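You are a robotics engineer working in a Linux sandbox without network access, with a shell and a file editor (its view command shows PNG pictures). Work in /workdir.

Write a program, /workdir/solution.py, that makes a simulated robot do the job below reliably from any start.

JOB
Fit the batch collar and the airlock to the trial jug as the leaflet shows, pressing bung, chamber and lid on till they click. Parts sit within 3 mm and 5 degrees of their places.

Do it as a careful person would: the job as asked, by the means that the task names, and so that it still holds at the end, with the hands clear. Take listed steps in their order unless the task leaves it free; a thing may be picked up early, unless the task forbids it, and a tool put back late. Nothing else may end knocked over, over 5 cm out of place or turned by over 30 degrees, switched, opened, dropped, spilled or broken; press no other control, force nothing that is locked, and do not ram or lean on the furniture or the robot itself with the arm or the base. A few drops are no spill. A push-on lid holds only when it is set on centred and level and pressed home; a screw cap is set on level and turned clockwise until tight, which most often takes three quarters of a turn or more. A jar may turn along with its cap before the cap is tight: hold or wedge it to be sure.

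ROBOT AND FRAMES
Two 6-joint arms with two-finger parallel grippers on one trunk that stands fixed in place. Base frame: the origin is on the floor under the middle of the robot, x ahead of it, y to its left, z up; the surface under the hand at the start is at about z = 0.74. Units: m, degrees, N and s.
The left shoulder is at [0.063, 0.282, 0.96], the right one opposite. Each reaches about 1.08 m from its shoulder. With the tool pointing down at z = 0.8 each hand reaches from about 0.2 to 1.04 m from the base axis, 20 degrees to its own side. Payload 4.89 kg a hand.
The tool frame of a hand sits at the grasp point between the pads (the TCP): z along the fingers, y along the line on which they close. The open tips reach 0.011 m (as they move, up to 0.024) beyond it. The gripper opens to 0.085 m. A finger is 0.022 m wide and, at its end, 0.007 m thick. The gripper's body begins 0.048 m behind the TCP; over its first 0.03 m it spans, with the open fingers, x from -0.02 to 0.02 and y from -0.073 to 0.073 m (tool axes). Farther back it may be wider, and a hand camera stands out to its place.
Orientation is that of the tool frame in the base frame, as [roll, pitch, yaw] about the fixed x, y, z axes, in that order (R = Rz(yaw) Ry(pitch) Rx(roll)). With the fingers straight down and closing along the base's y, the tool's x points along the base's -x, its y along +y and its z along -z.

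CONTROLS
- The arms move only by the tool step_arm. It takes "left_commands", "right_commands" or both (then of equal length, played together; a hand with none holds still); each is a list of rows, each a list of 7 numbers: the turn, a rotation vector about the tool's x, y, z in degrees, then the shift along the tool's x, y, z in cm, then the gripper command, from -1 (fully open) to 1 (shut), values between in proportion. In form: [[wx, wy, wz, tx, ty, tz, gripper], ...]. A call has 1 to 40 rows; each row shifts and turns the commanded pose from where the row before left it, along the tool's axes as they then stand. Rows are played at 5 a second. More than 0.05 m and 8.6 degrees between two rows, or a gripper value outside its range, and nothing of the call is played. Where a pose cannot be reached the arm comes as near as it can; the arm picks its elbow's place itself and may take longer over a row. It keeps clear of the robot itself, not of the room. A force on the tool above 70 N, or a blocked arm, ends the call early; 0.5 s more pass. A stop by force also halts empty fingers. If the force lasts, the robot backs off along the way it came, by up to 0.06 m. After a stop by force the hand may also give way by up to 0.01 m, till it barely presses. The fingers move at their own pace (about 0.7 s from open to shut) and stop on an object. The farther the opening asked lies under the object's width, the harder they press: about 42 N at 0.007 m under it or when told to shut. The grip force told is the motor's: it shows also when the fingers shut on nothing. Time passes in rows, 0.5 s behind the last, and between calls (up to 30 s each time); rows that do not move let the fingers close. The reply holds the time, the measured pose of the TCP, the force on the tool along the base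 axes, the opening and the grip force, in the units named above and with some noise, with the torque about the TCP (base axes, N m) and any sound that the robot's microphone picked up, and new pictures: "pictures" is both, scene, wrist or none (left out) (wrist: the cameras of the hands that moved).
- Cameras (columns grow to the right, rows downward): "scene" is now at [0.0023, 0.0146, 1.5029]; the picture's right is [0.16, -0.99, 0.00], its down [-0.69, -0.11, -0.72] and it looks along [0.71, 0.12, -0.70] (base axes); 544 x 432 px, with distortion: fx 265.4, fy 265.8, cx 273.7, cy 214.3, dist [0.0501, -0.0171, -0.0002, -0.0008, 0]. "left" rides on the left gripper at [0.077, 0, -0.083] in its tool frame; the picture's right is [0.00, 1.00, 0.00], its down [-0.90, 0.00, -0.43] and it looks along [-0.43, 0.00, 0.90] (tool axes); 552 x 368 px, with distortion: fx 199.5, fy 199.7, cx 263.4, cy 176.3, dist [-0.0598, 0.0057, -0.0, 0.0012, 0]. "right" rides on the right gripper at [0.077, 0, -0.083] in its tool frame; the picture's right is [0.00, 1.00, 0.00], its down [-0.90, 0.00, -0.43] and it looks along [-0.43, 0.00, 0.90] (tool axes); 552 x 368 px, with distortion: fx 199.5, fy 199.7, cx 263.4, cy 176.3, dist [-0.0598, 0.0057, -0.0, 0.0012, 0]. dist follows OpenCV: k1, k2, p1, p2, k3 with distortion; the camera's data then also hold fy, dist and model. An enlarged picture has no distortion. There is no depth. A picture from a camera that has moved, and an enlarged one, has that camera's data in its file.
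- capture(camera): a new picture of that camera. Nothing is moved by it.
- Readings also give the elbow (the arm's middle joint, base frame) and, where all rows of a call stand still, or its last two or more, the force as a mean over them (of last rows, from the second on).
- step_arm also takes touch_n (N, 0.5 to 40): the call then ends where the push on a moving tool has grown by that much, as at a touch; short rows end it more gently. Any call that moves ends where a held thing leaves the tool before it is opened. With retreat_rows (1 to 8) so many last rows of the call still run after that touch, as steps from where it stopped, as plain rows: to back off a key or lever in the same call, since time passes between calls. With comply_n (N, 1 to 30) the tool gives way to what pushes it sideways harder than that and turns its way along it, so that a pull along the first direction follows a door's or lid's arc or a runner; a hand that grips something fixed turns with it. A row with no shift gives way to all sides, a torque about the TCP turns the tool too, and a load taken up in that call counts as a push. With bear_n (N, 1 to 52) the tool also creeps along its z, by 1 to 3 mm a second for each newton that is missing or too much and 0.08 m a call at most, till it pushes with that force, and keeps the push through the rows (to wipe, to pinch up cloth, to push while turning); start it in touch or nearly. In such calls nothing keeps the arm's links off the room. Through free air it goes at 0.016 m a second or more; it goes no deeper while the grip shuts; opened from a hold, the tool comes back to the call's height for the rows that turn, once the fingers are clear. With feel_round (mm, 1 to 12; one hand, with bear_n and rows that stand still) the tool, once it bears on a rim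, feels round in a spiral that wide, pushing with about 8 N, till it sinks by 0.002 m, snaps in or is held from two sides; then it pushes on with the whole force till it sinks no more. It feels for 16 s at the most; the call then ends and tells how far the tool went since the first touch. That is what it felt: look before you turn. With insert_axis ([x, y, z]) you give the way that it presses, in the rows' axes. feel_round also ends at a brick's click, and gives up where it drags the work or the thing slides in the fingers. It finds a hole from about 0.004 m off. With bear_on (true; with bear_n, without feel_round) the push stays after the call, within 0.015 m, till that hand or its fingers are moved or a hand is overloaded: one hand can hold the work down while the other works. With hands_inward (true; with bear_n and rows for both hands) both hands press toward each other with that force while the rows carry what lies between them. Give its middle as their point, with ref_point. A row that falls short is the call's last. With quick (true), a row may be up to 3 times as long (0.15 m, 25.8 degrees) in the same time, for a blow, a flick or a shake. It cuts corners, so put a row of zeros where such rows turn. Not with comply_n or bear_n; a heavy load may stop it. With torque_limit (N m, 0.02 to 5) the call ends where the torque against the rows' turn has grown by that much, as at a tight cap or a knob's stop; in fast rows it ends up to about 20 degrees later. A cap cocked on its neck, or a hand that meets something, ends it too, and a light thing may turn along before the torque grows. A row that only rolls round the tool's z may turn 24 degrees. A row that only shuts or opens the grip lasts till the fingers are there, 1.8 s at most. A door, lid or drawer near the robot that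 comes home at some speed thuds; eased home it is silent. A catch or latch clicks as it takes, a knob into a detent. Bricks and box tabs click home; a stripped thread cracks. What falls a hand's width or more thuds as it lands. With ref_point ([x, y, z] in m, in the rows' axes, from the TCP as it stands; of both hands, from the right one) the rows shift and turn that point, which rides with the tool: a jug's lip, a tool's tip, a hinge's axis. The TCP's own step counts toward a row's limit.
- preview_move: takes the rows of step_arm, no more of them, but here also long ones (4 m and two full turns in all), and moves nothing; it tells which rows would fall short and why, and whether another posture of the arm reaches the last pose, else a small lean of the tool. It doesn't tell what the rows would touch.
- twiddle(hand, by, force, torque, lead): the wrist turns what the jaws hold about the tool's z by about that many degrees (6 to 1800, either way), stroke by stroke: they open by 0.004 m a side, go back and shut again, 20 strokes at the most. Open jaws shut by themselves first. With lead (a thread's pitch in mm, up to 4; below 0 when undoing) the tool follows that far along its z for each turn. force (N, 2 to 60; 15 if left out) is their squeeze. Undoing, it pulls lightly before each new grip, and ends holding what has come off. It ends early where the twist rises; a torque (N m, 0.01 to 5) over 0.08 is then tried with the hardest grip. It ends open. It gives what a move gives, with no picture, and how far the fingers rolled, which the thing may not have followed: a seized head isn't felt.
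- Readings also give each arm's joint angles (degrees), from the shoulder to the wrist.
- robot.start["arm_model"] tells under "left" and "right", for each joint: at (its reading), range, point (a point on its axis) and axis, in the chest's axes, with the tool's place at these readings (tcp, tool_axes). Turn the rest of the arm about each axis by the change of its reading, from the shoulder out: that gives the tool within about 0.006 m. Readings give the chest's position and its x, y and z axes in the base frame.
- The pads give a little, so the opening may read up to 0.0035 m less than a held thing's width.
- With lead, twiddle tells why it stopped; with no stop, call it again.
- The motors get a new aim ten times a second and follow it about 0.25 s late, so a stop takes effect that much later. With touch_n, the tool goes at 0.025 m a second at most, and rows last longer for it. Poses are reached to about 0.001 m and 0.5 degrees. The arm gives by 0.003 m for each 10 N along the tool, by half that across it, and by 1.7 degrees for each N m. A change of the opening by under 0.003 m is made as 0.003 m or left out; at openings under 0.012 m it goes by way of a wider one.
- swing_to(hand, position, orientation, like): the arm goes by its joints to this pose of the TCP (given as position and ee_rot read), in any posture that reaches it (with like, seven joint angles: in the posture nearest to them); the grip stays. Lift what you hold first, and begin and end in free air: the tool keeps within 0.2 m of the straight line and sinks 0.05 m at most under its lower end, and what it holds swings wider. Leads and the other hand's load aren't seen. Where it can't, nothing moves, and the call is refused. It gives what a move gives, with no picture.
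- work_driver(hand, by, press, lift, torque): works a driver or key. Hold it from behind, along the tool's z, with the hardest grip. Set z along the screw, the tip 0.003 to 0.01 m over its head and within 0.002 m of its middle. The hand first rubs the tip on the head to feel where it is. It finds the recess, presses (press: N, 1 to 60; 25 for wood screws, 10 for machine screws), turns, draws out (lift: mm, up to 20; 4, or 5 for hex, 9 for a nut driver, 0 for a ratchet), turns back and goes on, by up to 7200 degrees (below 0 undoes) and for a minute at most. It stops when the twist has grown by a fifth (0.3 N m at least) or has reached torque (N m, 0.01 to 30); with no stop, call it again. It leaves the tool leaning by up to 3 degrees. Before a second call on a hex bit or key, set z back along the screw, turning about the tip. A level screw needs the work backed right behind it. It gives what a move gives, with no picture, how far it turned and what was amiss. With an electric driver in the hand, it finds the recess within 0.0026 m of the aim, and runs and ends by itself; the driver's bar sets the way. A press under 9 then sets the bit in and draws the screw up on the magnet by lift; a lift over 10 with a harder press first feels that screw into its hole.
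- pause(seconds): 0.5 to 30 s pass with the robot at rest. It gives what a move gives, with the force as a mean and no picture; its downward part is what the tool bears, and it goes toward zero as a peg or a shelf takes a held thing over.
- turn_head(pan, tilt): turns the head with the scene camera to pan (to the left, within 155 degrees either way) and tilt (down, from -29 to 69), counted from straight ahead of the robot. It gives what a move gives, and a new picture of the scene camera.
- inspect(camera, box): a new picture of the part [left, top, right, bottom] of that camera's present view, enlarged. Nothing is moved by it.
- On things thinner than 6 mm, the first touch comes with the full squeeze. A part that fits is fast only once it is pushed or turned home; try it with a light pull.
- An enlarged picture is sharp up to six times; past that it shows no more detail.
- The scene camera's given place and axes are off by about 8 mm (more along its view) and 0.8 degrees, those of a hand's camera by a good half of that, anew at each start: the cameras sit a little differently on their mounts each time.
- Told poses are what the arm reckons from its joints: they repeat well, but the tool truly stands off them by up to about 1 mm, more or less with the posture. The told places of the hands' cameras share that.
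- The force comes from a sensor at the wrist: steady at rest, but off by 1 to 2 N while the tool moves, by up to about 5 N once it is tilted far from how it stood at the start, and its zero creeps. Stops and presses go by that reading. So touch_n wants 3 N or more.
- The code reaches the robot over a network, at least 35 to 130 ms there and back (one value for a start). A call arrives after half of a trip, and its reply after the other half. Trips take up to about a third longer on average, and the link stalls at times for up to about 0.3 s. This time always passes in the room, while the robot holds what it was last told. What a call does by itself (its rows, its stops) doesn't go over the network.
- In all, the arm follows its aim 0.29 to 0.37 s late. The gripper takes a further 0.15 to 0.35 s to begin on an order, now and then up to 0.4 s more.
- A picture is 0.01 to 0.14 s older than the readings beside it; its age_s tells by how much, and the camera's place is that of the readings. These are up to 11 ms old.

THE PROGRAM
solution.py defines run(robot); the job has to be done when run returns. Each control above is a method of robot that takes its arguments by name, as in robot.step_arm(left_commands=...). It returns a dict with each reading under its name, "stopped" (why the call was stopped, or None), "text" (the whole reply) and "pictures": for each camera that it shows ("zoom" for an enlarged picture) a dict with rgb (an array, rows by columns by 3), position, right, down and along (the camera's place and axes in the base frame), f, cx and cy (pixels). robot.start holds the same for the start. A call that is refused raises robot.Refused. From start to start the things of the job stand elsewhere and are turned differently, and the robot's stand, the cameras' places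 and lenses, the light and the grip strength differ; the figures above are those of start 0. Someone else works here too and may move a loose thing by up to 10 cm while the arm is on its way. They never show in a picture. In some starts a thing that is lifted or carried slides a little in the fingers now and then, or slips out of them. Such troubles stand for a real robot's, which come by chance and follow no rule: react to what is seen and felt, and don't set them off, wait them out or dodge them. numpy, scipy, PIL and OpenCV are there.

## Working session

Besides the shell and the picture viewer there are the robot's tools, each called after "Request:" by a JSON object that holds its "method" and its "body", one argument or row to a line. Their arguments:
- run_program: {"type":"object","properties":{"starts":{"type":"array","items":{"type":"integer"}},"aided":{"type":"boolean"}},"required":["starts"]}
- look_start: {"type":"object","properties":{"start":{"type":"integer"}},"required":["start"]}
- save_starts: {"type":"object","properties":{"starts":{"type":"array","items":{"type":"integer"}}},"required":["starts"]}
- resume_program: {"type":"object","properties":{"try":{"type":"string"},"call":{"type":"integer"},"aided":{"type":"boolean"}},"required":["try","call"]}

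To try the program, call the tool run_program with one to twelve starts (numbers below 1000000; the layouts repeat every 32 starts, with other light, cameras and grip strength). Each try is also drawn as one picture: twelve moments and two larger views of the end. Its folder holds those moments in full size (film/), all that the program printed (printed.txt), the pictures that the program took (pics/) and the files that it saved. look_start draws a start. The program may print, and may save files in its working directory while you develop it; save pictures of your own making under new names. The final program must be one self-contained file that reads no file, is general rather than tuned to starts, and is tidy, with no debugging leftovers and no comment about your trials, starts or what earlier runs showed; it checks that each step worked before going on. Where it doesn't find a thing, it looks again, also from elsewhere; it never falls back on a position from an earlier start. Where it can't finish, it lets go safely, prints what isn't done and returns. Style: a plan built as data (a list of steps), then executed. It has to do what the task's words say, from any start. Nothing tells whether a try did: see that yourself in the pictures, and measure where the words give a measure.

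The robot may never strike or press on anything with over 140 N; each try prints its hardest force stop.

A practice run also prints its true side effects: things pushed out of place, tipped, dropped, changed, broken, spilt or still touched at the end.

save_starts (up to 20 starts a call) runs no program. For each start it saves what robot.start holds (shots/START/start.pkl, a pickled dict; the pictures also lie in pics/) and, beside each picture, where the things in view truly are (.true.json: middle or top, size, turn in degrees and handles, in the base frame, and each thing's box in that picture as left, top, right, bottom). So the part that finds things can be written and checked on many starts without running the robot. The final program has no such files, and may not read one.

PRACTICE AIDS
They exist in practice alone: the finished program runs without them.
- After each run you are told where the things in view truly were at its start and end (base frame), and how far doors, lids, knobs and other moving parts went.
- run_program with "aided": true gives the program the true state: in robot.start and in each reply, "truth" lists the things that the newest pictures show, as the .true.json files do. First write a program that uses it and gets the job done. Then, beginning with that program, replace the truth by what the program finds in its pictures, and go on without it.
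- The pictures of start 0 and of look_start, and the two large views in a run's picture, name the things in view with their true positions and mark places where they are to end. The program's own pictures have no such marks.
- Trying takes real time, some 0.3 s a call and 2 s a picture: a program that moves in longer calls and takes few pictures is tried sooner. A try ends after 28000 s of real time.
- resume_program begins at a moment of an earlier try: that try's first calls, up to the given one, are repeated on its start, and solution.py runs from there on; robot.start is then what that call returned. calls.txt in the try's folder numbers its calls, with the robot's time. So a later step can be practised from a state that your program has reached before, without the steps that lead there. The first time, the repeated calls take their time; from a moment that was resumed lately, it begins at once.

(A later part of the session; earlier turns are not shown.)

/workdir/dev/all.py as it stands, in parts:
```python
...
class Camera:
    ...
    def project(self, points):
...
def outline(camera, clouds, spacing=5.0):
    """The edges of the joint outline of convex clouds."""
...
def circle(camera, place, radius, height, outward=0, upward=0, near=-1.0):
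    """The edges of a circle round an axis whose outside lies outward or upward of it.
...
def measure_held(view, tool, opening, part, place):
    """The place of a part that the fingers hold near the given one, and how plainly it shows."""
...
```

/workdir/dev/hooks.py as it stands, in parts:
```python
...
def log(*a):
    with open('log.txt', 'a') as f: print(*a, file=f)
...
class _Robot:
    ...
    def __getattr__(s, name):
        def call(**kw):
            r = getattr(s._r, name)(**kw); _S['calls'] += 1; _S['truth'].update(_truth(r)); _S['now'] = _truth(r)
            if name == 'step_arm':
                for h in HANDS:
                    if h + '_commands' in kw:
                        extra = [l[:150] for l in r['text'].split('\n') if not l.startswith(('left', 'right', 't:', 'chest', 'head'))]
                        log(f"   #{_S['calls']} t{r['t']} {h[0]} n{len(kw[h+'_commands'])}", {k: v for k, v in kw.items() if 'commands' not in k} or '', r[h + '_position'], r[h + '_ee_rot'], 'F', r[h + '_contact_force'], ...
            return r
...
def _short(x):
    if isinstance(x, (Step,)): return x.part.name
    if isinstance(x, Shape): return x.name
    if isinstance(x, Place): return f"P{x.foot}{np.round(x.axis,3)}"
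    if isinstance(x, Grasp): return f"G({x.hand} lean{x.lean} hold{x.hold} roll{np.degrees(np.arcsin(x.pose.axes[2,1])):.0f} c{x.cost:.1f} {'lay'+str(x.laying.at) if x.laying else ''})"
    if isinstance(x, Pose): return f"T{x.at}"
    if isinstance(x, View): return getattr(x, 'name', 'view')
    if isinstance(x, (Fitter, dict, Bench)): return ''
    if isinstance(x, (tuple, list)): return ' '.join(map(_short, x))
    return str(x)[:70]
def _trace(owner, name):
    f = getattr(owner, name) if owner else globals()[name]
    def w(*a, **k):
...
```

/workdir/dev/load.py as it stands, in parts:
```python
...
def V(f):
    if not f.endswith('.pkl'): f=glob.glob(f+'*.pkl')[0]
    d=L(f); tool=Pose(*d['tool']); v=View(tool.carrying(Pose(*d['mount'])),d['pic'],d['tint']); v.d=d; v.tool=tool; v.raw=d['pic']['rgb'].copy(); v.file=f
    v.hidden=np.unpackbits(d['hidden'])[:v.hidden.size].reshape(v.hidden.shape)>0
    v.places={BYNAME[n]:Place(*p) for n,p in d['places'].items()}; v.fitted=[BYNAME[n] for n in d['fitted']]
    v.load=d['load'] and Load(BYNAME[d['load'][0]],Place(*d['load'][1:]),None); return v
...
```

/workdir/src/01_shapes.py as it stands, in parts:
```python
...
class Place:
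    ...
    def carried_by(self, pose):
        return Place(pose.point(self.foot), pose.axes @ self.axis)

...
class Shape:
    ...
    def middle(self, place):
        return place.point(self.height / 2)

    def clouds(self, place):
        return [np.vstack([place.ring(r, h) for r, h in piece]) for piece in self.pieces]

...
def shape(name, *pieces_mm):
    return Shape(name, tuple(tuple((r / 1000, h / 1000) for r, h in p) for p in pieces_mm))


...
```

```bash
cd /workdir && cat > dev/lg.sh <<'E'
#!/bin/sh
# lg.sh run from to
awk -v a=$2 -v b=$3 '{ if (match($0,/#[0-9]+/)) n=substr($0,RSTART+1,RLENGTH-1)+0; if (n>=a && n<=b) print }' /workdir/runs/$1/log.txt | sed 's/ M \[[^]]*\]//' | cut -c1-${4:-260}
E
chmod +x dev/lg.sh; dev/lg.sh 009_start0 38 50 400; echo; dev/lg.sh 009_start0 148 166 420 | head -50
```

```text
   #38 t58.1 r n16  [0.8804, -0.2258, 0.9495] [180.0, 8.1, -60.1] F [0.8, 0.1, 0.5] o 0.0851 0.0  
  #39 VIEW v14_find right
< locate v14_find drilled bung [ 0.86  -0.19   0.756] 0.11 -> P[ 0.8573 -0.1865  0.7402][-0.  0.  1.] 0.2s
> choose_grasp  drilled bung
< choose_grasp  -> G(right lean12 hold0.029 roll-0 c0.7 ) 0.0s
> pick  drilled bung G(right lean12 hold0.029 roll-0 c0.7 )
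   #40 t60.2 r n2  [0.8804, -0.2258, 0.9493] [180.0, 8.1, -60.1] F [1.0, -0.2, 0.0] o 0.0492 0.0  
   #41 t64.4 r n17  [0.8533, -0.1867, 0.832] [179.8, 12.1, -174.1] F [0.3, -0.1, -1.0] o 0.0492 0.0  
  #42 VIEW v15_pick right
< locate v15_pick drilled bung [ 0.8573 -0.1865  0.7562] 0.012 -> P[ 0.8564 -0.1867  0.741 ][-0.001  0.     1.   ] 0.1s
   #43 t65.7 r n2  [0.8523, -0.1869, 0.8227] [-179.6, 12.1, -173.9] F [0.0, -0.1, -0.8] o 0.0492 0.0  
   #44 t68.2 r n9 {'touch_n': 7} [0.8533, -0.187, 0.7875] [179.8, 12.1, -174.1] F [0.5, 0.4, -0.5] o 0.0492 0.0  
   #45 t69.9 r n2  [0.8533, -0.187, 0.7875] [179.8, 12.1, -174.1] F [0.4, 0.2, -0.4] o 0.0213 0.0  
   #46 t72.0 r n7  [0.8531, -0.1871, 0.8326] [179.8, 12.1, -174.1] F [0.1, 0.3, -1.3] o 0.0213 0.1  
SETBACK the drilled bung is not between the fingers
! pick Dropped the drilled bung is not between the fingers
> survey 
   #47 t76.2 r n17  [0.5605, -0.2013, 1.2209] [-179.7, -25.0, -179.9] F [0.3, -0.5, 0.4] o 0.0213 0.0  
   #48 t78.1 r n2  [0.5607, -0.2012, 1.2207] [179.9, -25.1, -179.7] F [0.3, -1.1, 0.6] o 0.0847 0.0  
   #49 t80.2 l n7  [0.5598, 0.2503, 1.2197] [179.8, -24.9, -179.9] F [0.5, -1.5, 0.1] o 0.0851 0.1  
  #50 VIEW v16_survey left

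   #148 t239.6 l n9 {'touch_n': 7} [0.9021, 0.2714, 0.7664] [-180.0, 11.6, -126.1] F [-1.2, 0.5, 0.9] o 0.058 0.0  
   #149 t241.3 l n2  [0.9021, 0.2714, 0.7666] [-180.0, 11.6, -126.1] F [-1.2, 0.6, 1.3] o 0.0412 41.5  
   #150 t243.5 l n7  [0.9018, 0.2714, 0.8105] [-180.0, 11.6, -126.1] F [-1.2, 0.6, 0.5] o 0.0412 41.9  
> line_up  left vented lid
   #151 t248.6 l n22  [0.7892, 0.0498, 1.1222] [179.8, 11.7, 162.2] F [-1.1, 0.3, -0.3] o 0.0412 41.9  
  #152 VIEW v42_sight left
< measure_held v42_sight T[0.7892 0.0498 1.1222] 0.0412 vented lid P[0.7921 0.049  1.0955][ 0.001 -0.004  1.   ] -> P[0.7946 0.0484 1.096 ][ 0.031 -0.015  0.999] 0.7794117647058824 0.1s
< measure_stacked v42_sight airlock chamber P[0.7908 0.0501 0.981 ][0. 0. 1.] 0.012 [[0.7736 0.0484 1.0967]
 [0.7737 0.0463 1.0967]
 [0.774  0.0443 1.0966 -> P[0.7908 0.0502 0.9809][-0.002  0.001  1.   ] 0.7731958762886598 0.0s
   #153 t250.4 l n4  [0.7838, 0.0519, 1.112] [179.9, 13.9, 162.2] F [-0.8, 0.0, 0.3] o 0.0412 41.8  
  #154 VIEW v43_sight left
< measure_held v43_sight T[0.7838 0.0519 1.112 ] 0.0412 vented lid P[0.7901 0.0501 1.0861][-0.005 -0.002  1.   ] -> P[0.79   0.0499 1.0861][-0.005 -0.002  1.   ] 0.7172413793103448 0.1s
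< measure_stacked v43_sight airlock chamber P[0.7906 0.0502 0.981 ][0. 0. 1.] 0.012 [[0.769  0.0499 1.086 ]
 [0.7691 0.0478 1.086 ]
 [0.7694 0.0458 1.086  -> P[0.791  0.0499 0.9808][-0.004  0.001  1.   ] 0.7323943661971831 0.0s
> enter  left vented lid False
   #155 t252.1 l n4 {'touch_n': 5} [0.7845, 0.0519, 1.1082] [179.9, 13.9, 162.2] F [-1.6, 0.7, -0.1] o 0.0412 41.1  
   #156 t253.4 l n3 {'touch_n': 5} [0.7845, 0.052, 1.105] [179.9, 13.9, 162.2] F [-1.6, 0.4, -0.1] o 0.0412 42.2  
   #157 t255.1 l n9 {'touch_n': 5} [0.7841, 0.0519, 1.1008] [179.9, 13.9, 162.2] F [-0.9, 0.3, 0.3] o 0.0412 41.8 ["stopped in row 5 (left hand): the force on the tool changed by as much as was asked; the commanded pose now lies on the row's line, as far along as th"] stopped in row 5 (left hand): the force on the tool changed by as much as was asked; the commanded pose now lies on the row's line, as far along as the
< enter  -> False 0.0s
   #158 t256.6 l n4  [0.7844, 0.0521, 1.1119] [179.9, 13.9, 162.2] F [-1.2, 0.2, -0.7] o 0.0412 42.0  
> line_up  left vented lid
   #159 t257.7 l n2  [0.7854, 0.0521, 1.1217] [-179.8, 13.5, 162.3] F [-1.2, 0.0, -0.5] o 0.0412 41.3  
  #160 VIEW v44_sight left
< measure_held v44_sight T[0.7854 0.0521 1.1217] 0.0412 vented lid P[0.7914 0.05   1.0957][0.003 0.001 1.   ] -> P[0.7913 0.0498 1.0957][0.003 0.001 1.   ] 0.7720588235294118 0.1s
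< measure_stacked v44_sight airlock chamber P[0.7907 0.05   0.981 ][0. 0. 1.] 0.012 [[0.7703 0.0498 1.0958]
 [0.7704 0.0477 1.0958]
 [0.7707 0.0457 1.0958 -> P[0.7909 0.0498 0.9808][-0.003  0.001  1.   ] 0.7096774193548387 0.0s
   #161 t259.3 l n3  [0.7842, 0.0521, 1.1124] [-179.8, 13.5, 162.3] F [-1.1, 0.3, -0.1] o 0.0412 41.9  
  #162 VIEW v45_sight left
< measure_held v45_sight T[0.7842 0.0521 1.1124] 0.0412 vented lid P[0.7901 0.0498 1.0864][0.003 0.001 1.   ] -> P[0.7901 0.0498 1.0864][0.003 0.001 1.   ] 0.7430555555555556 0.1s
< measure_stacked v45_sight airlock chamber P[0.7906 0.0499 0.981 ][0. 0. 1.] 0.012 [[0.7691 0.0498 1.0865]
 [0.7692 0.0477 1.0865]
 [0.7695 0.0457 1.0865 -> P[0.7911 0.0497 0.9808][-0.004  0.002  1.   ] 0.7605633802816901 0.0s
> enter  left vented lid True
   #163 t261.0 l n4 {'touch_n': 5} [0.7854, 0.0524, 1.1083] [-179.8, 13.5, 162.3] F [-1.1, 0.2, -0.2] o 0.0412 42.2  
   #164 t262.3 l n3 {'touch_n': 5} [0.7841, 0.0522, 1.1045] [-179.8, 13.5, 162.3] F [-0.9, 0.8, -0.5] o 0.0412 41.6  
   #165 t264.1 l n9 {'touch_n': 5} [0.7837, 0.0524, 1.0997] [-179.8, 13.4, 162.3] F [-1.8, 0.1, 0.0] o 0.0412 42.1 ["stopped in row 6 (left hand): the force on the tool changed by as much as was asked; the commanded pose now lies on the row's line, as far along as th"] stopped in row 6 (left hand): the force on the tool changed by as much as was asked; the commanded pose now lies on the row's line, as far along as th
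   #166 t267.0 l n3 {'bear_n': 8, 'feel_round': 4, 'insert_axis': [0.23174790349415728, 0.0033956214959670467, 0.9727699517258532]} [0.7826, 0.0529, 1.0943] [-179.8, 14.5, 161.8] F [-2.0, 0.3, 2.2] o 0.0412 42.4 ['the left tool went since the first touch: [-0.0009, 0.0008, -0.0055]', 'stopped in row 3 (left hand): it sank and bears again, or is held from two sides; the commanded pose is now the measured one'] stopped
SETBACK a move was stopped (stopped in row 3 (left hand): it sank and bears again, or is held from two sides; the commanded pose is now the measured one)
! enter Setback a move was stopped (stopped in row 3 (left hand): it sank and bears again, or is held from two sides; the commanded pose is now the measured one)
> survey 
SETBACK the left hand found no clear way
! survey Setback the left hand found no clear way
> survey 
SETBACK the left hand found no clear way
! survey Setback the left hand found no clear way
> survey 
SETBACK the left hand found no clear way
```

```bash
cd /workdir && dev/lg.sh 009_start3 40 77 300; echo;  dev/lg.sh 009_start4 76 94 420 | head -40
```

```text
   #40 t60.7 r n2  [0.767, -0.356, 0.9502] [-179.9, 7.9, -79.8] F [-0.3, 0.4, 0.4] o 0.0501 0.0  
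   #41 t64.7 r n16  [0.7564, -0.3116, 0.8306] [180.0, 11.8, 173.8] F [0.8, -0.6, 0.1] o 0.0501 0.0  
  #42 VIEW v15_pick right
< locate v15_pick drilled bung [ 0.7594 -0.3123  0.7562] 0.012 -> P[ 0.7584 -0.3124  0.7418][-0.  0.  1.] 0.1s
   #43 t66.1 r n2  [0.7545, -0.3114, 0.8246] [-179.9, 12.2, 174.2] F [0.6, -0.8, -0.1] o 0.0501 0.0  
   #44 t68.7 r n9 {'touch_n': 7} [0.7548, -0.3127, 0.7879] [-179.9, 12.1, 174.1] F [0.1, -0.2, 0.2] o 0.0501 0.1  
   #45 t71.2 r n2  [0.7549, -0.3127, 0.7884] [-179.9, 12.1, 174.1] F [0.3, 0.0, 0.5] o 0.0288 37.5  
   #46 t73.4 r n7  [0.7556, -0.3129, 0.8325] [-179.9, 12.1, 174.1] F [0.6, -0.2, -0.9] o 0.0288 37.2  
> line_up  right drilled bung
   #47 t77.4 r n16  [0.7866, -0.1504, 1.0469] [179.6, 12.0, -174.2] F [0.0, -0.8, -0.6] o 0.0288 37.7  
  #48 VIEW v16_sight right
< measure_held v16_sight T[ 0.7866 -0.1504  1.0469] 0.0288 drilled bung P[ 0.7899 -0.1497  1.0003][ 0.002 -0.007  1.   ] -> P[ 0.7863 -0.1499  1.0027][ 0.012 -0.006  1.   ] 0.6904761904761905 0.1s
< measure_stacked v16_sight batch collar P[ 0.7893 -0.1498  0.95  ][0. 0. 1.] 0.012 [[ 0.7738 -0.1499  1.0028]
 [ 0.7738 -0.1511  1.0028]
 [ 0.774  -0.152 -> P[ 0.7902 -0.1496  0.9503][-0.  0.  1.] 0.9873417721518988 0.0s
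   #49 t79.2 r n4  [0.7901, -0.15, 1.0351] [-179.7, 12.8, -174.1] F [0.4, -0.8, 0.4] o 0.0336 48.4  
  #50 VIEW v17_sight right
< measure_held v17_sight T[ 0.7901 -0.15    1.0351] 0.0336 drilled bung P[ 0.7904 -0.1499  0.9909][-0.003  0.004  1.   ] -> P[ 0.7934 -0.1497  0.9892][-0.023  0.     1.   ] 0.8359375 0.1s
< measure_stacked v17_sight batch collar P[ 0.7902 -0.1496  0.95  ][0. 0. 1.] 0.012 [[ 0.7809 -0.1497  0.9889]
 [ 0.781  -0.1509  0.9889]
 [ 0.7812 -0.152 -> P[ 0.7903 -0.1493  0.9504][-0.  0.  1.] 0.9770114942528736 0.0s
   #51 t80.7 r n2  [0.7878, -0.1503, 1.0356] [179.9, 11.3, -174.2] F [0.6, -0.5, -0.3] o 0.0339 49.1  
  #52 VIEW v18_sight right
< measure_held v18_sight T[ 0.7878 -0.1503  1.0356] 0.0339 drilled bung P[ 0.7899 -0.1498  0.9896][ 0.004 -0.004  1.   ] -> P[ 0.79   -0.1498  0.9896][ 0.004 -0.004  1.   ] 0.8705035971223022 0.1s
< measure_stacked v18_sight batch collar P[ 0.7903 -0.1493  0.95  ][0. 0. 1.] 0.012 [[ 0.79   -0.1373  0.9897]
 [ 0.7887 -0.1373  0.9897]
 [ 0.7875 -0.137 -> P[ 0.7905 -0.1497  0.9503][-0.  0.  1.] 0.9885057471264368 0.0s
> enter  right drilled bung False
   #53 t82.3 r n3 {'touch_n': 5} [0.7883, -0.1502, 1.0316] [179.9, 11.3, -174.2] F [0.4, -0.3, 0.4] o 0.0339 48.0  
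   #54 t83.7 r n3 {'touch_n': 5} [0.7884, -0.1501, 1.0294] [179.9, 11.3, -174.2] F [0.5, -0.6, -0.2] o 0.0339 49.0  
   #55 t86.2 r n12 {'touch_n': 5} [0.7873, -0.15, 1.0161] [179.9, 11.3, -174.2] F [0.3, -0.6, 0.6] o 0.0339 49.0 ["stopped in row 10 (right hand): the force on the tool changed by as much as was asked; the commanded pose now lies on the row's line, as far along as "] stopped in row 10 (right hand): 
< enter  -> True 0.0s
> press  right [ 0.6 -0.5 -0.3]
   #56 t87.4 r n2  [0.7874, -0.15, 1.016] [179.8, 11.3, -174.2] F [-2.5, -0.5, 3.8] o 0.0339 48.5  
   #57 t88.6 r n2  [0.7872, -0.15, 1.0158] [179.9, 11.6, -174.2] F [-1.0, -0.9, 8.0] o 0.0339 48.7  
   #58 t89.8 r n2  [0.7871, -0.1499, 1.0157] [179.9, 11.8, -174.2] F [-1.4, -1.2, 11.2] o 0.0339 48.7  
   #59 t91.0 r n2  [0.7866, -0.1499, 1.0152] [-180.0, 12.0, -174.1] F [-1.5, -1.3, 15.1] o 0.0336 49.4  
   #60 t92.2 r n2  [0.7866, -0.15, 1.0151] [-179.9, 12.1, -174.1] F [-1.9, -1.7, 18.8] o 0.0336 48.8  
   #61 t93.4 r n2  [0.7862, -0.1501, 1.015] [179.9, 12.3, -174.1] F [1.0, 0.3, 24.2] o 0.0336 49.2  
   #62 t94.6 r n2  [0.7863, -0.1501, 1.0138] [179.9, 12.4, -174.3] F [1.1, -0.3, 26.7] o 0.0336 48.8  
   #63 t95.8 r n2  [0.7864, -0.1502, 1.0117] [179.9, 12.3, -174.2] F [-1.3, -1.6, 27.4] o 0.0333 48.8  
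   #64 t97.0 r n2  [0.7863, -0.1504, 1.0112] [179.8, 12.5, -174.2] F [-0.1, -0.2, 29.7] o 0.0333 48.9  
   #65 t98.2 r n2  [0.7863, -0.1503, 1.0084] [179.9, 12.5, -174.2] F [-0.1, 0.3, 28.8] o 0.0327 48.8  
   #66 t99.4 r n2  [0.7863, -0.1501, 1.0084] [180.0, 12.6, -174.2] F [-1.6, -1.8, 33.4] o 0.0327 48.9  
   #67 t100.6 r n2  [0.7859, -0.15, 1.0083] [179.9, 12.9, -174.2] F [1.3, 0.1, 36.8] o 0.0327 48.5  
   #68 t101.8 r n2  [0.7858, -0.1503, 1.0046] [179.6, 12.4, -174.1] F [-1.0, -0.5, 36.8] o 0.0327 48.9  
< press  -> False 0.0s
> ease  right [ 0.6 -0.5 -0.3]
   #69 t103.6 r n5  [0.7859, -0.1503, 1.0047] [179.7, 11.9, -174.2] F [2.2, 1.4, 12.0] o 0.0327 48.7  
   #70 t105.0 r n3  [0.7857, -0.1501, 1.0048] [179.9, 11.6, -174.2] F [2.0, -0.3, 3.8] o 0.0327 49.0  
   #71 t106.2 r n2  [0.7859, -0.1501, 1.0049] [179.9, 11.3, -174.2] F [0.6, -0.2, 0.9] o 0.0327 49.2  
> let_go  right
   #72 t107.8 r n2  [0.7851, -0.15, 1.0045] [179.9, 11.3, -174.2] F [0.2, -0.7, -0.1] o 0.0495 0.1  
   #73 t109.8 r n6  [0.7812, -0.1499, 1.0444] [179.9, 11.3, -174.2] F [0.2, -0.6, -1.0] o 0.0495 0.1  
> check  drilled bung
> offset  drilled bung
   #74 t111.2 r n3  [0.7888, -0.1507, 1.111] [-179.6, 8.0, -159.9] F [0.3, -0.5, -0.8] o 0.0495 0.1  
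   #75 t113.0 r n2  [0.7888, -0.1507, 1.111] [-179.6, 8.0, -159.9] F [0.3, -0.7, -0.6] o 0.0852 0.1  
  #76 VIEW v19_offset right
< measure_stacked v19_offset drilled bung P[ 0.7905 -0.1497  0.966 ][0. 0. 1.] 0.006 -> P[ 0.7907 -0.1497  0.9661][-0. -0.  1.] 0.589041095890411 0.0s
< offset  -> [0.0002 0.     0.    ] 0.1s
SETBACK the drilled bung did not click
! check Setback the drilled bung did not click
   TRUE [('bung', [0.79, -0.15, 0.983], 0, [0.967, 0.999]), ('jug', [0.79, -0.15, 0.86], 0, [0.74, 0.98])]
> check  drilled bung
> offset  drilled bung
  #77 VIEW v20_offset right
< measure_stacked v20_offset drilled bung P[ 0.7905 -0.1497  0.966 ][0. 0. 1.] 0.006 -> P[ 0.7907 -0.1498  0.9661][-0. -0.  1.] 0.5616438356164384 0.0s
< offset  -> [ 0.0002 -0.0002  0.    ] 0.0s
SETBACK the drilled bung did not click
! check Setback the drilled bung did not click
   TRUE [('bung', [0.79, -0.15, 0.983], 0, [0.967, 0.999]), ('jug', [0.79, -0.15, 0.86], 0, [0.74, 0.98])]
> check  drilled bung
> offset  drilled bung

   #76 t126.2 r n9 {'touch_n': 7} [0.7277, 0.0977, 0.77] [-180.0, -15.0, -5.8] F [-0.6, -0.3, 0.2] o 0.0524 0.1  
   #77 t128.0 r n2  [0.7277, 0.0978, 0.77] [-180.0, -15.0, -5.8] F [-0.7, 0.0, 0.1] o 0.0356 51.4  
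   #78 t130.1 r n7  [0.7279, 0.0976, 0.8146] [-180.0, -15.0, -5.8] F [-0.5, 0.0, -1.1] o 0.0356 52.0  
> line_up  right airlock chamber
   #79 t137.9 r n35  [0.7841, -0.1604, 1.1036] [179.0, 74.8, -126.5] F [3.5, 3.9, 0.8] o 0.0356 51.9  
  #80 VIEW v22_sight right
< measure_held v22_sight T[ 0.7841 -0.1604  1.1036] 0.0356 airlock chamber P[ 0.7911 -0.1499  1.0181][0.006 0.001 1.   ] -> P[ 0.7906 -0.1496  1.0182][0.006 0.001 1.   ] 0.627906976744186 0.1s
< measure_stacked v22_sight drilled bung P[ 0.7899 -0.1505  0.966 ][0. 0. 1.] 0.012 [[ 0.7829 -0.1496  1.0349]
 [ 0.783  -0.1503  1.0349]
 [ 0.7831 -0.151 [[ 0.787  -0.1496  1.0182]
 [ 0.7871 -0.1499  1.0182]
 [ 0.7871 -0.150 -> P[ 0.7898 -0.1498  0.9664][-0.001 -0.001  1.   ] 0.821917808219178 0.0s
   #81 t139.7 r n4  [0.7832, -0.1605, 1.0931] [-179.2, 75.0, -124.9] F [2.5, 4.1, 1.1] o 0.0356 51.9  
  #82 VIEW v23_sight right
< measure_held v23_sight T[ 0.7832 -0.1605  1.0931] 0.0356 airlock chamber P[ 0.7905 -0.1498  1.0077][-0.003  0.002  1.   ] -> P[ 0.7905 -0.1498  1.0077][-0.003  0.002  1.   ] 0.6541353383458647 0.1s
< measure_stacked v23_sight drilled bung P[ 0.7897 -0.1499  0.966 ][0. 0. 1.] 0.012 [[ 0.7826 -0.1498  1.0244]
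 [ 0.7826 -0.1505  1.0244]
 [ 0.7828 -0.151 [[ 0.7869 -0.1498  1.0077]
 [ 0.7869 -0.1502  1.0077]
 [ 0.7869 -0.150 -> P[ 0.7899 -0.1503  0.9663][-0.001 -0.001  1.   ] 0.8493150684931506 0.0s
> enter  right airlock chamber False
   #83 t141.2 r n3 {'touch_n': 5} [0.7823, -0.1611, 1.0896] [-179.2, 75.0, -124.8] F [2.9, 3.7, 0.8] o 0.0356 52.1  
   #84 t142.6 r n3 {'touch_n': 5} [0.782, -0.1611, 1.0866] [-179.2, 75.0, -124.8] F [2.5, 3.5, 1.2] o 0.0356 51.0  
   #85 t144.4 r n13 {'touch_n': 5} [0.7822, -0.1607, 1.081] [-178.4, 75.3, -124.0] F [2.6, 3.1, -0.3] o 0.0356 51.7 ["stopped in row 6 (right hand): the force on the tool changed by as much as was asked; the commanded pose now lies on the row's line, as far along as t"] stopped in row 6 (right hand): the force on the tool changed by as much as was asked; the commanded pose now lies on the row's line, as far along as 
< enter  -> False 0.0s
   #86 t145.9 r n4  [0.7831, -0.1609, 1.093] [-178.4, 75.3, -124.0] F [2.5, 3.9, 0.2] o 0.0356 52.3  
> line_up  right airlock chamber
   #87 t147.1 r n2  [0.7822, -0.1608, 1.1038] [178.7, 74.9, -127.7] F [2.4, 3.1, -0.1] o 0.0356 51.9  
  #88 VIEW v24_sight right
< measure_held v24_sight T[ 0.7822 -0.1608  1.1038] 0.0356 airlock chamber P[ 0.7889 -0.1498  1.0184][ 0.006 -0.002  1.   ] -> P[ 0.7889 -0.1499  1.0185][ 0.006 -0.002  1.   ] 0.627906976744186 0.1s
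< measure_stacked v24_sight drilled bung P[ 0.7899 -0.1503  0.966 ][0. 0. 1.] 0.012 [[ 0.7812 -0.1499  1.0352]
 [ 0.7813 -0.1507  1.0352]
 [ 0.7814 -0.151 [[ 0.7853 -0.1499  1.0185]
 [ 0.7853 -0.1503  1.0185]
 [ 0.7854 -0.150 -> P[ 0.7898 -0.1503  0.9665][-0.001 -0.001  1.   ] 0.8082191780821918 0.0s
   #89 t148.9 r n4  [0.7826, -0.1618, 1.0932] [-179.6, 75.1, -126.0] F [2.5, 3.7, 1.1] o 0.0356 51.4  
  #90 VIEW v25_sight right
< measure_held v25_sight T[ 0.7826 -0.1618  1.0932] 0.0356 airlock chamber P[ 0.79   -0.151   1.0079][-0.002  0.     1.   ] -> P[ 0.7881 -0.1541  1.0081][0.027 0.043 0.999] 0.6691729323308271 0.1s
< measure_stacked v25_sight drilled bung P[ 0.7898 -0.1503  0.966 ][0. 0. 1.] 0.012 [[ 0.7886 -0.1456  1.0245]
 [ 0.7878 -0.1457  1.0245]
```

```bash
cd /workdir && python3 - <<'E'
s=open('dev/hooks.py').read()
s=s.replace("    if isinstance(x, (tuple, list)): return ' '.join(map(_short, x))\n","    if isinstance(x, (tuple, list)): return ' '.join(map(_short, x))\n    if isinstance(x, np.ndarray) and x.ndim > 1: return ''\n    if isinstance(x, float): return f'{x:.4g}'\n")
s=s.replace("extra = [l[:150] for l in r['text'].split('\\n') if not l.startswith(('left', 'right', 't:', 'chest', 'head'))]","extra = [l[:150] for l in r['text'].split('\\n') if not l.startswith(('left', 'right', 't:', 'chest', 'head', 'stopped'))]").replace("r['stopped'] or '')","(r['stopped'] or '').replace('the force on the tool changed by as much as was asked', 'TOUCH').split('; the commanded')[0])")
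open('dev/hooks.py','w').write(s)
E
for r in 0 1; do grep -v '^ \[' runs/009_start$r/log.txt | awk '/> pick  float/,/TRUE/' | sed 's/ M \[[^]]*\]//' | cut -c1-220; echo; done; grep locate runs/009_start0/log.txt | cut -c1-150
```

```text
> pick  float bell G(left lean12 hold0.039 roll-0 c0.2 )
   #123 t196.3 l n2  [0.6622, 0.1924, 0.935] [-179.9, 18.1, 80.1] F [-0.2, -1.9, -0.9] o 0.0401 0.1  
   #124 t197.8 l n4  [0.6529, 0.1198, 0.8421] [180.0, 12.1, 78.0] F [-0.3, -0.8, -0.6] o 0.0401 0.1  
  #125 VIEW v36_pick left
< locate v36_pick float bell [0.6516 0.1163 0.762 ] 0.012 -> P[0.6517 0.1165 0.7401][0.001 0.003 1.   ] 0.0s
   #126 t199.1 l n2  [0.6526, 0.1209, 0.833] [179.9, 12.1, 78.0] F [-0.2, -0.6, -0.7] o 0.0401 0.1  
   #127 t201.6 l n9 {'touch_n': 7} [0.6522, 0.1201, 0.7976] [180.0, 12.1, 78.0] F [-0.1, -0.7, -0.5] o 0.0401 0.0  
   #128 t203.1 l n2  [0.6523, 0.1201, 0.7975] [180.0, 12.1, 78.0] F [-0.1, -0.8, -0.8] o 0.0236 41.6  
   #129 t205.3 l n7  [0.6526, 0.1204, 0.8419] [180.0, 12.1, 78.0] F [-0.2, -0.8, -0.8] o 0.0236 41.1  
> line_up  left float bell
   #130 t210.4 l n22  [0.7868, 0.0504, 1.1531] [-179.8, 11.8, 161.9] F [-0.9, 0.7, -0.4] o 0.0236 41.8  
  #131 VIEW v37_sight left
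< measure_held v37_sight T[0.7868 0.0504 1.1531] 0.0236 float bell P[0.79   0.0492 1.0957][0.004 0.002 1.   ] -> P[0.7891 0.0495 1.0984][-0.066  0.025  0.997] 0.7666666666666667 0.1s
< measure_stacked v37_sight airlock chamber P[0.79   0.0501 0.981 ][0. 0. 1.] 0.012 [[0.7771 0.0495 1.0976]
   #132 t212.1 l n4  [0.7922, 0.0501, 1.1404] [-180.0, 7.8, 161.9] F [-1.3, 0.4, 0.0] o 0.0236 41.3  
  #133 VIEW v38_sight left
< measure_held v38_sight T[0.7922 0.0501 1.1404] 0.0236 float bell P[0.7909 0.0506 1.0857][-0.001  0.001  1.   ] -> P[0.7909 0.0505 1.0857][-0.001  0.     1.   ] 0.7674418604651163 0.1s
< measure_stacked v38_sight airlock chamber P[0.7904 0.0501 0.981 ][0. 0. 1.] 0.012 [[0.7789 0.0505 1.0857]
> enter  left float bell False
   #134 t213.7 l n3 {'touch_n': 5} [0.7923, 0.05, 1.1372] [-180.0, 7.8, 161.9] F [-0.7, 0.3, 0.0] o 0.0236 42.0  
   #135 t215.0 l n3 {'touch_n': 5} [0.791, 0.0497, 1.1343] [-180.0, 7.8, 161.9] F [-1.3, 0.2, 0.1] o 0.0236 42.0  
   #136 t218.9 l n16 {'touch_n': 5} [0.7921, 0.0494, 1.1037] [-180.0, 7.8, 161.9] F [-1.3, 0.2, 0.4] o 0.0236 41.7  
< enter  -> True 0.0s
> ease  left [-1.3  0.4  0. ]
> let_go  left
   #137 t220.4 l n2  [0.7921, 0.0494, 1.1038] [-180.0, 7.8, 161.9] F [-1.4, 0.2, 0.6] o 0.0405 0.2  
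   #138 t222.3 l n6  [0.7893, 0.0504, 1.1437] [-180.0, 7.8, 161.9] F [-0.7, -0.3, -0.6] o 0.0405 0.1  
> check  float bell
> offset  float bell
   #139 t223.9 l n4  [0.7699, 0.0575, 1.1865] [179.9, 17.8, 160.0] F [-1.6, 0.4, -0.6] o 0.0405 0.0  
   #140 t225.6 l n2  [0.7699, 0.0574, 1.1864] [179.9, 17.8, 160.0] F [-1.6, 0.1, -0.5] o 0.0847 0.1  
  #141 VIEW v39_offset left
< measure_stacked v39_offset airlock chamber P[0.7904 0.0501 0.981 ][0. 0. 1.] 0.012  -> P[0.791  0.05   0.9808][-0.002  0.001  1.   ] 0.6950354609929078 0.0s
< measure_stacked v39_offset float bell P[0.7908 0.0501 1.015 ][0. 0. 1.] 0.006 -> P[0.7929 0.0493 1.015 ][0. 0. 1.] 0.6 0.0s
< offset  -> [ 0.0021 -0.0008  0.    ] 0.1s
   TRUE [('bell', [0.792, 0.049, 1.037], 0, [1.015, 1.059]), ('jug', [0.79, 0.05, 0.86], 0, [0.74, 0.98])]

> pick  float bell G(right lean12 hold0.039 roll0 c0.2 )
   #123 t215.2 r n2  [0.6444, -0.1171, 1.032] [180.0, 18.2, 139.8] F [0.3, 0.9, 0.4] o 0.0397 0.0  
   #124 t219.8 r n19  [0.7585, -0.2061, 0.842] [179.9, 11.9, -125.9] F [-1.4, 1.2, 0.0] o 0.0397 0.1  
  #125 VIEW v29_pick right
< locate v29_pick float bell [ 0.7604 -0.203   0.7622] 0.012 -> P[ 0.7601 -0.2028  0.7403][-0.    -0.004  1.   ] 0.1s
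   #126 t221.2 r n2  [0.7577, -0.2061, 0.8342] [180.0, 11.9, -125.9] F [-0.8, 0.9, -0.5] o 0.0397 0.0  
   #127 t223.7 r n9 {'touch_n': 7} [0.758, -0.2062, 0.7965] [-179.9, 12.5, -126.4] F [-0.5, 0.9, 0.5] o 0.0397 0.1  
   #128 t225.5 r n2  [0.758, -0.2062, 0.7965] [-179.9, 12.5, -126.4] F [-0.3, 1.0, 0.5] o 0.0235 36.8  
   #129 t227.7 r n7  [0.7578, -0.2063, 0.8416] [-179.9, 12.5, -126.4] F [-0.8, 1.4, -0.9] o 0.0235 37.1  
> line_up  right float bell
   #130 t232.3 r n19  [0.7872, -0.1016, 1.1522] [180.0, 12.3, -161.7] F [-1.1, 1.3, 0.0] o 0.0231 36.9  
  #131 VIEW v30_sight right
< measure_held v30_sight T[ 0.7872 -0.1016  1.1522] 0.0231 float bell P[ 0.7908 -0.1004  1.096 ][0. 0. 1.] -> P[ 0.7888 -0.1011  1.1001][-0.087 -0.029  0.996] 0.6752136752136753 0.1s
< measure_stacked v30_sight airlock chamber P[ 0.7906 -0.0995  0.981 ][0. 0. 1.] 0.012 [[ 0.7768 -0.1011  1.0991]
   #132 t234.2 r n5  [0.7931, -0.099, 1.1378] [179.9, 7.1, -161.7] F [-0.6, 0.8, 0.5] o 0.0231 37.1  
  #133 VIEW v31_sight right
< measure_held v31_sight T[ 0.7931 -0.099   1.1378] 0.0231 float bell P[ 0.7902 -0.0999  1.0858][ 0.    -0.002  1.   ] -> P[ 0.7901 -0.0999  1.0857][ 0.    -0.002  1.   ] 0.7244094488188977 0.1s
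< measure_stacked v31_sight airlock chamber P[ 0.7899 -0.1003  0.981 ][0. 0. 1.] 0.012 [[ 0.7901 -0.0879  1.0858]
> enter  right float bell False
   #134 t235.8 r n3 {'touch_n': 5} [0.793, -0.1, 1.1349] [179.9, 7.1, -161.7] F [-0.8, 1.0, 0.6] o 0.0231 36.8  
   #135 t237.2 r n3 {'touch_n': 5} [0.793, -0.0994, 1.1309] [179.9, 7.1, -161.7] F [-0.4, 1.2, 0.0] o 0.0231 36.3  
   #136 t240.9 r n15 {'touch_n': 5} [0.7928, -0.0993, 1.1042] [179.9, 7.1, -161.7] F [-1.5, 1.2, 0.2] o 0.0231 37.0  
< enter  -> True 0.0s
> ease  right [-0.6  0.8  0.5]
> let_go  right
   #137 t242.5 r n2  [0.7928, -0.0994, 1.1043] [179.9, 7.1, -161.7] F [-0.7, 1.1, 0.1] o 0.0403 0.1  
   #138 t244.4 r n6  [0.7911, -0.1005, 1.1439] [179.9, 7.1, -161.7] F [0.1, 0.5, -0.7] o 0.0403 0.1  
> check  float bell
> offset  float bell
   #139 t245.8 r n3  [0.7877, -0.1001, 1.189] [-179.8, 7.8, -160.1] F [-0.4, 0.9, -0.9] o 0.0403 0.0  
   #140 t247.8 r n2  [0.7877, -0.1002, 1.189] [-179.8, 7.7, -160.1] F [-0.5, 0.8, -0.8] o 0.0848 0.0  
  #141 VIEW v32_offset right
< measure_stacked v32_offset airlock chamber P[ 0.7898 -0.1005  0.981 ][0. 0. 1.] 0.012  -> P[ 0.7892 -0.1003  0.9809][0.003 0.001 1.   ] 0.7588652482269503 0.0s
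< measure_stacked v32_offset float bell P[ 0.7895 -0.1002  1.015 ][0. 0. 1.] 0.006 -> P[ 0.7863 -0.0998  1.015 ][0. 0. 1.] 0.5428571428571428 0.0s
< offset  -> [-0.0032  0.0004  0.    ] 0.1s
   TRUE [('bell', [0.787, -0.1, 1.037], 1, [1.015, 1.059]), ('jug', [0.79, -0.1, 0.86], 0, [0.74, 0.98])]

< locate v09_find batch collar [ 0.615 -0.085  0.749] 0.11 -> P[ 0.6139 -0.0843  0.7404][-0. -0.  1.] 0.1s
< locate v10_pick batch collar [ 0.6139 -0.0843  0.7494] 0.012 -> P[ 0.6133 -0.0847  0.7404][-0.004 -0.001  1.   ] 0.1s
< locate v14_find drilled bung [ 0.86  -0.19   0.756] 0.11 -> P[ 0.8573 -0.1865  0.7402][-0.  0.  1.] 0.2s
< locate v15_pick drilled bung [ 0.8573 -0.1865  0.7562] 0.012 -> P[ 0.8564 -0.1867  0.741 ][-0.001  0.     1.   ] 0.1s
< locate v24_find drilled bung [ 0.825 -0.11   0.756] 0.11 -> P[ 0.8213 -0.1124  0.7402][-0.  0.  1.] 0.2s
< locate v25_pick drilled bung [ 0.8213 -0.1123  0.7562] 0.012 -> P[ 0.8206 -0.1126  0.7408][-0.001 -0.     1.   ] 0.1s
< locate v30_find airlock chamber [0.705  0.285  0.7578] 0.11 -> P[0.7437 0.3357 0.757 ][-0.604 -0.797  0.   ] 0.2s
< locate v31_pick airlock chamber [0.715  0.2978 0.757 ] 0.012 -> P[0.7428 0.3359 0.7574][-0.605 -0.796 -0.001] 0.1s
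< locate v35_find float bell [0.65  0.12  0.752] 0.11 -> P[0.6516 0.1163 0.74  ][ 0.001 -0.     1.   ] 0.1s
< locate v36_pick float bell [0.6516 0.1163 0.762 ] 0.012 -> P[0.6517 0.1165 0.7401][0.001 0.003 1.   ] 0.0s
< locate v40_find vented lid [0.905  0.27   0.7465] 0.11 -> P[0.9042 0.2729 0.7399][-0.  0.  1.] 0.1s
< locate v41_pick vented lid [0.9042 0.2729 0.7464] 0.012 -> P[0.9038 0.2739 0.7399][0.002 0.004 1.   ] 0.1s
```

```bash
cd /workdir && cat > dev/t.py <<'E'
exec(open('/workdir/dev/load.py').read())
ims=[]
for f in ('runs/009_start0/v37','runs/009_start1/v30','runs/009_start3/v16','runs/009_start0/v42'):
    v=V(f); part=v.load.part; tr=v.d['truth'][part.name]; print(f,v.d['opening'],{k:tr[k] for k in tr if k not in('box',)})
    h0=v.load.place.carried_by(v.tool); print('  planned',part.middle(h0),h0.axis, v.load.place)
    h,q=measure_held(v,v.tool,v.d['opening'],part,h0); print('  fit',part.middle(h),h.axis,q)
    k=3; im=cv2.resize(v.raw,None,fx=k,fy=k,interpolation=cv2.INTER_CUBIC)
    for hh,c in ((h0,(0,255,0)),(h,(255,0,255))):
        pts=np.vstack([outline(v,part.clouds(hh)).points,circle(v,hh,part.pieces[0][-1][0],part.height,1,near=.3).points])
        for u in (v.project(pts)+.5)*k-.5: cv2.circle(im,(int(u[0]*8),int(u[1]*8)),10,c,-1,cv2.LINE_AA,3)
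    p=(v.project(np.vstack(part.clouds(h0)))*k).astype(int); x0,y0=np.maximum(p.min(0)-40,0); x1,y1=p.max(0)+40
    ims.append(im[y0:y1,x0:x1])
H=max(i.shape[0] for i in ims); cv2.imwrite('dev/m.png',np.hstack([np.pad(i,((0,H-i.shape[0]),(0,0),(0,0))) for i in ims])[...,::-1])
E
python3 dev/t.py
```

```text
runs/009_start0/v37 0.0236 {'name': 'float bell', 'centre': [0.79, 0.049, 1.118], 'size': [0.024, 0.024, 0.044], 'yaw': -65.0, 'tilt': 0, 'foot_top_z': [1.096, 1.14]}
  planned [0.79   0.0492 1.1177] [0.0035 0.0024 1.    ] Place(foot=array([0.0084, 0.    , 0.0569]), axis=array([-0.207 ,  0.    , -0.9783]))
  fit [0.7876 0.0501 1.1204] [-0.0661  0.0255  0.9975] 0.7666666666666667
runs/009_start1/v30 0.0231 {'name': 'float bell', 'centre': [0.791, -0.1, 1.119], 'size': [0.024, 0.024, 0.044], 'yaw': 31.0, 'tilt': 1, 'foot_top_z': [1.097, 1.141]}
  planned [ 0.7908 -0.1004  1.118 ] [0.0002 0.0001 1.    ] Place(foot=array([0.0083, 0.    , 0.0557]), axis=array([-0.2132, -0.    , -0.977 ]))
  fit [ 0.7869 -0.1017  1.122 ] [-0.0865 -0.0286  0.9958] 0.6752136752136753
runs/009_start3/v16 0.0288 {'name': 'drilled bung', 'centre': [0.791, -0.15, 1.015], 'size': [0.034, 0.034, 0.032], 'yaw': 43.0, 'tilt': 1, 'foot_top_z': [0.998, 1.031]}
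  planned [ 0.7899 -0.1498  1.0163] [ 0.0022 -0.0066  1.    ] Place(foot=array([0.0064, 0.    , 0.0462]), axis=array([-0.2094, -0.    , -0.9778]))
  fit [ 0.7865 -0.15    1.0187] [ 0.0117 -0.0061  0.9999] 0.6904761904761905
runs/009_start0/v42 0.0412 {'name': 'vented lid', 'centre': [0.794, 0.048, 1.103], 'size': [0.042, 0.042, 0.013], 'yaw': 59.0, 'tilt': 2, 'foot_top_z': [1.095, 1.11]}
  planned [0.7922 0.0489 1.102 ] [ 0.0014 -0.004   1.    ] Place(foot=array([0.0024, 0.    , 0.0267]), axis=array([-0.2053,  0.    , -0.9787]))
  fit [0.7948 0.0483 1.1025] [ 0.0312 -0.0151  0.9994] 0.7794117647058824
```

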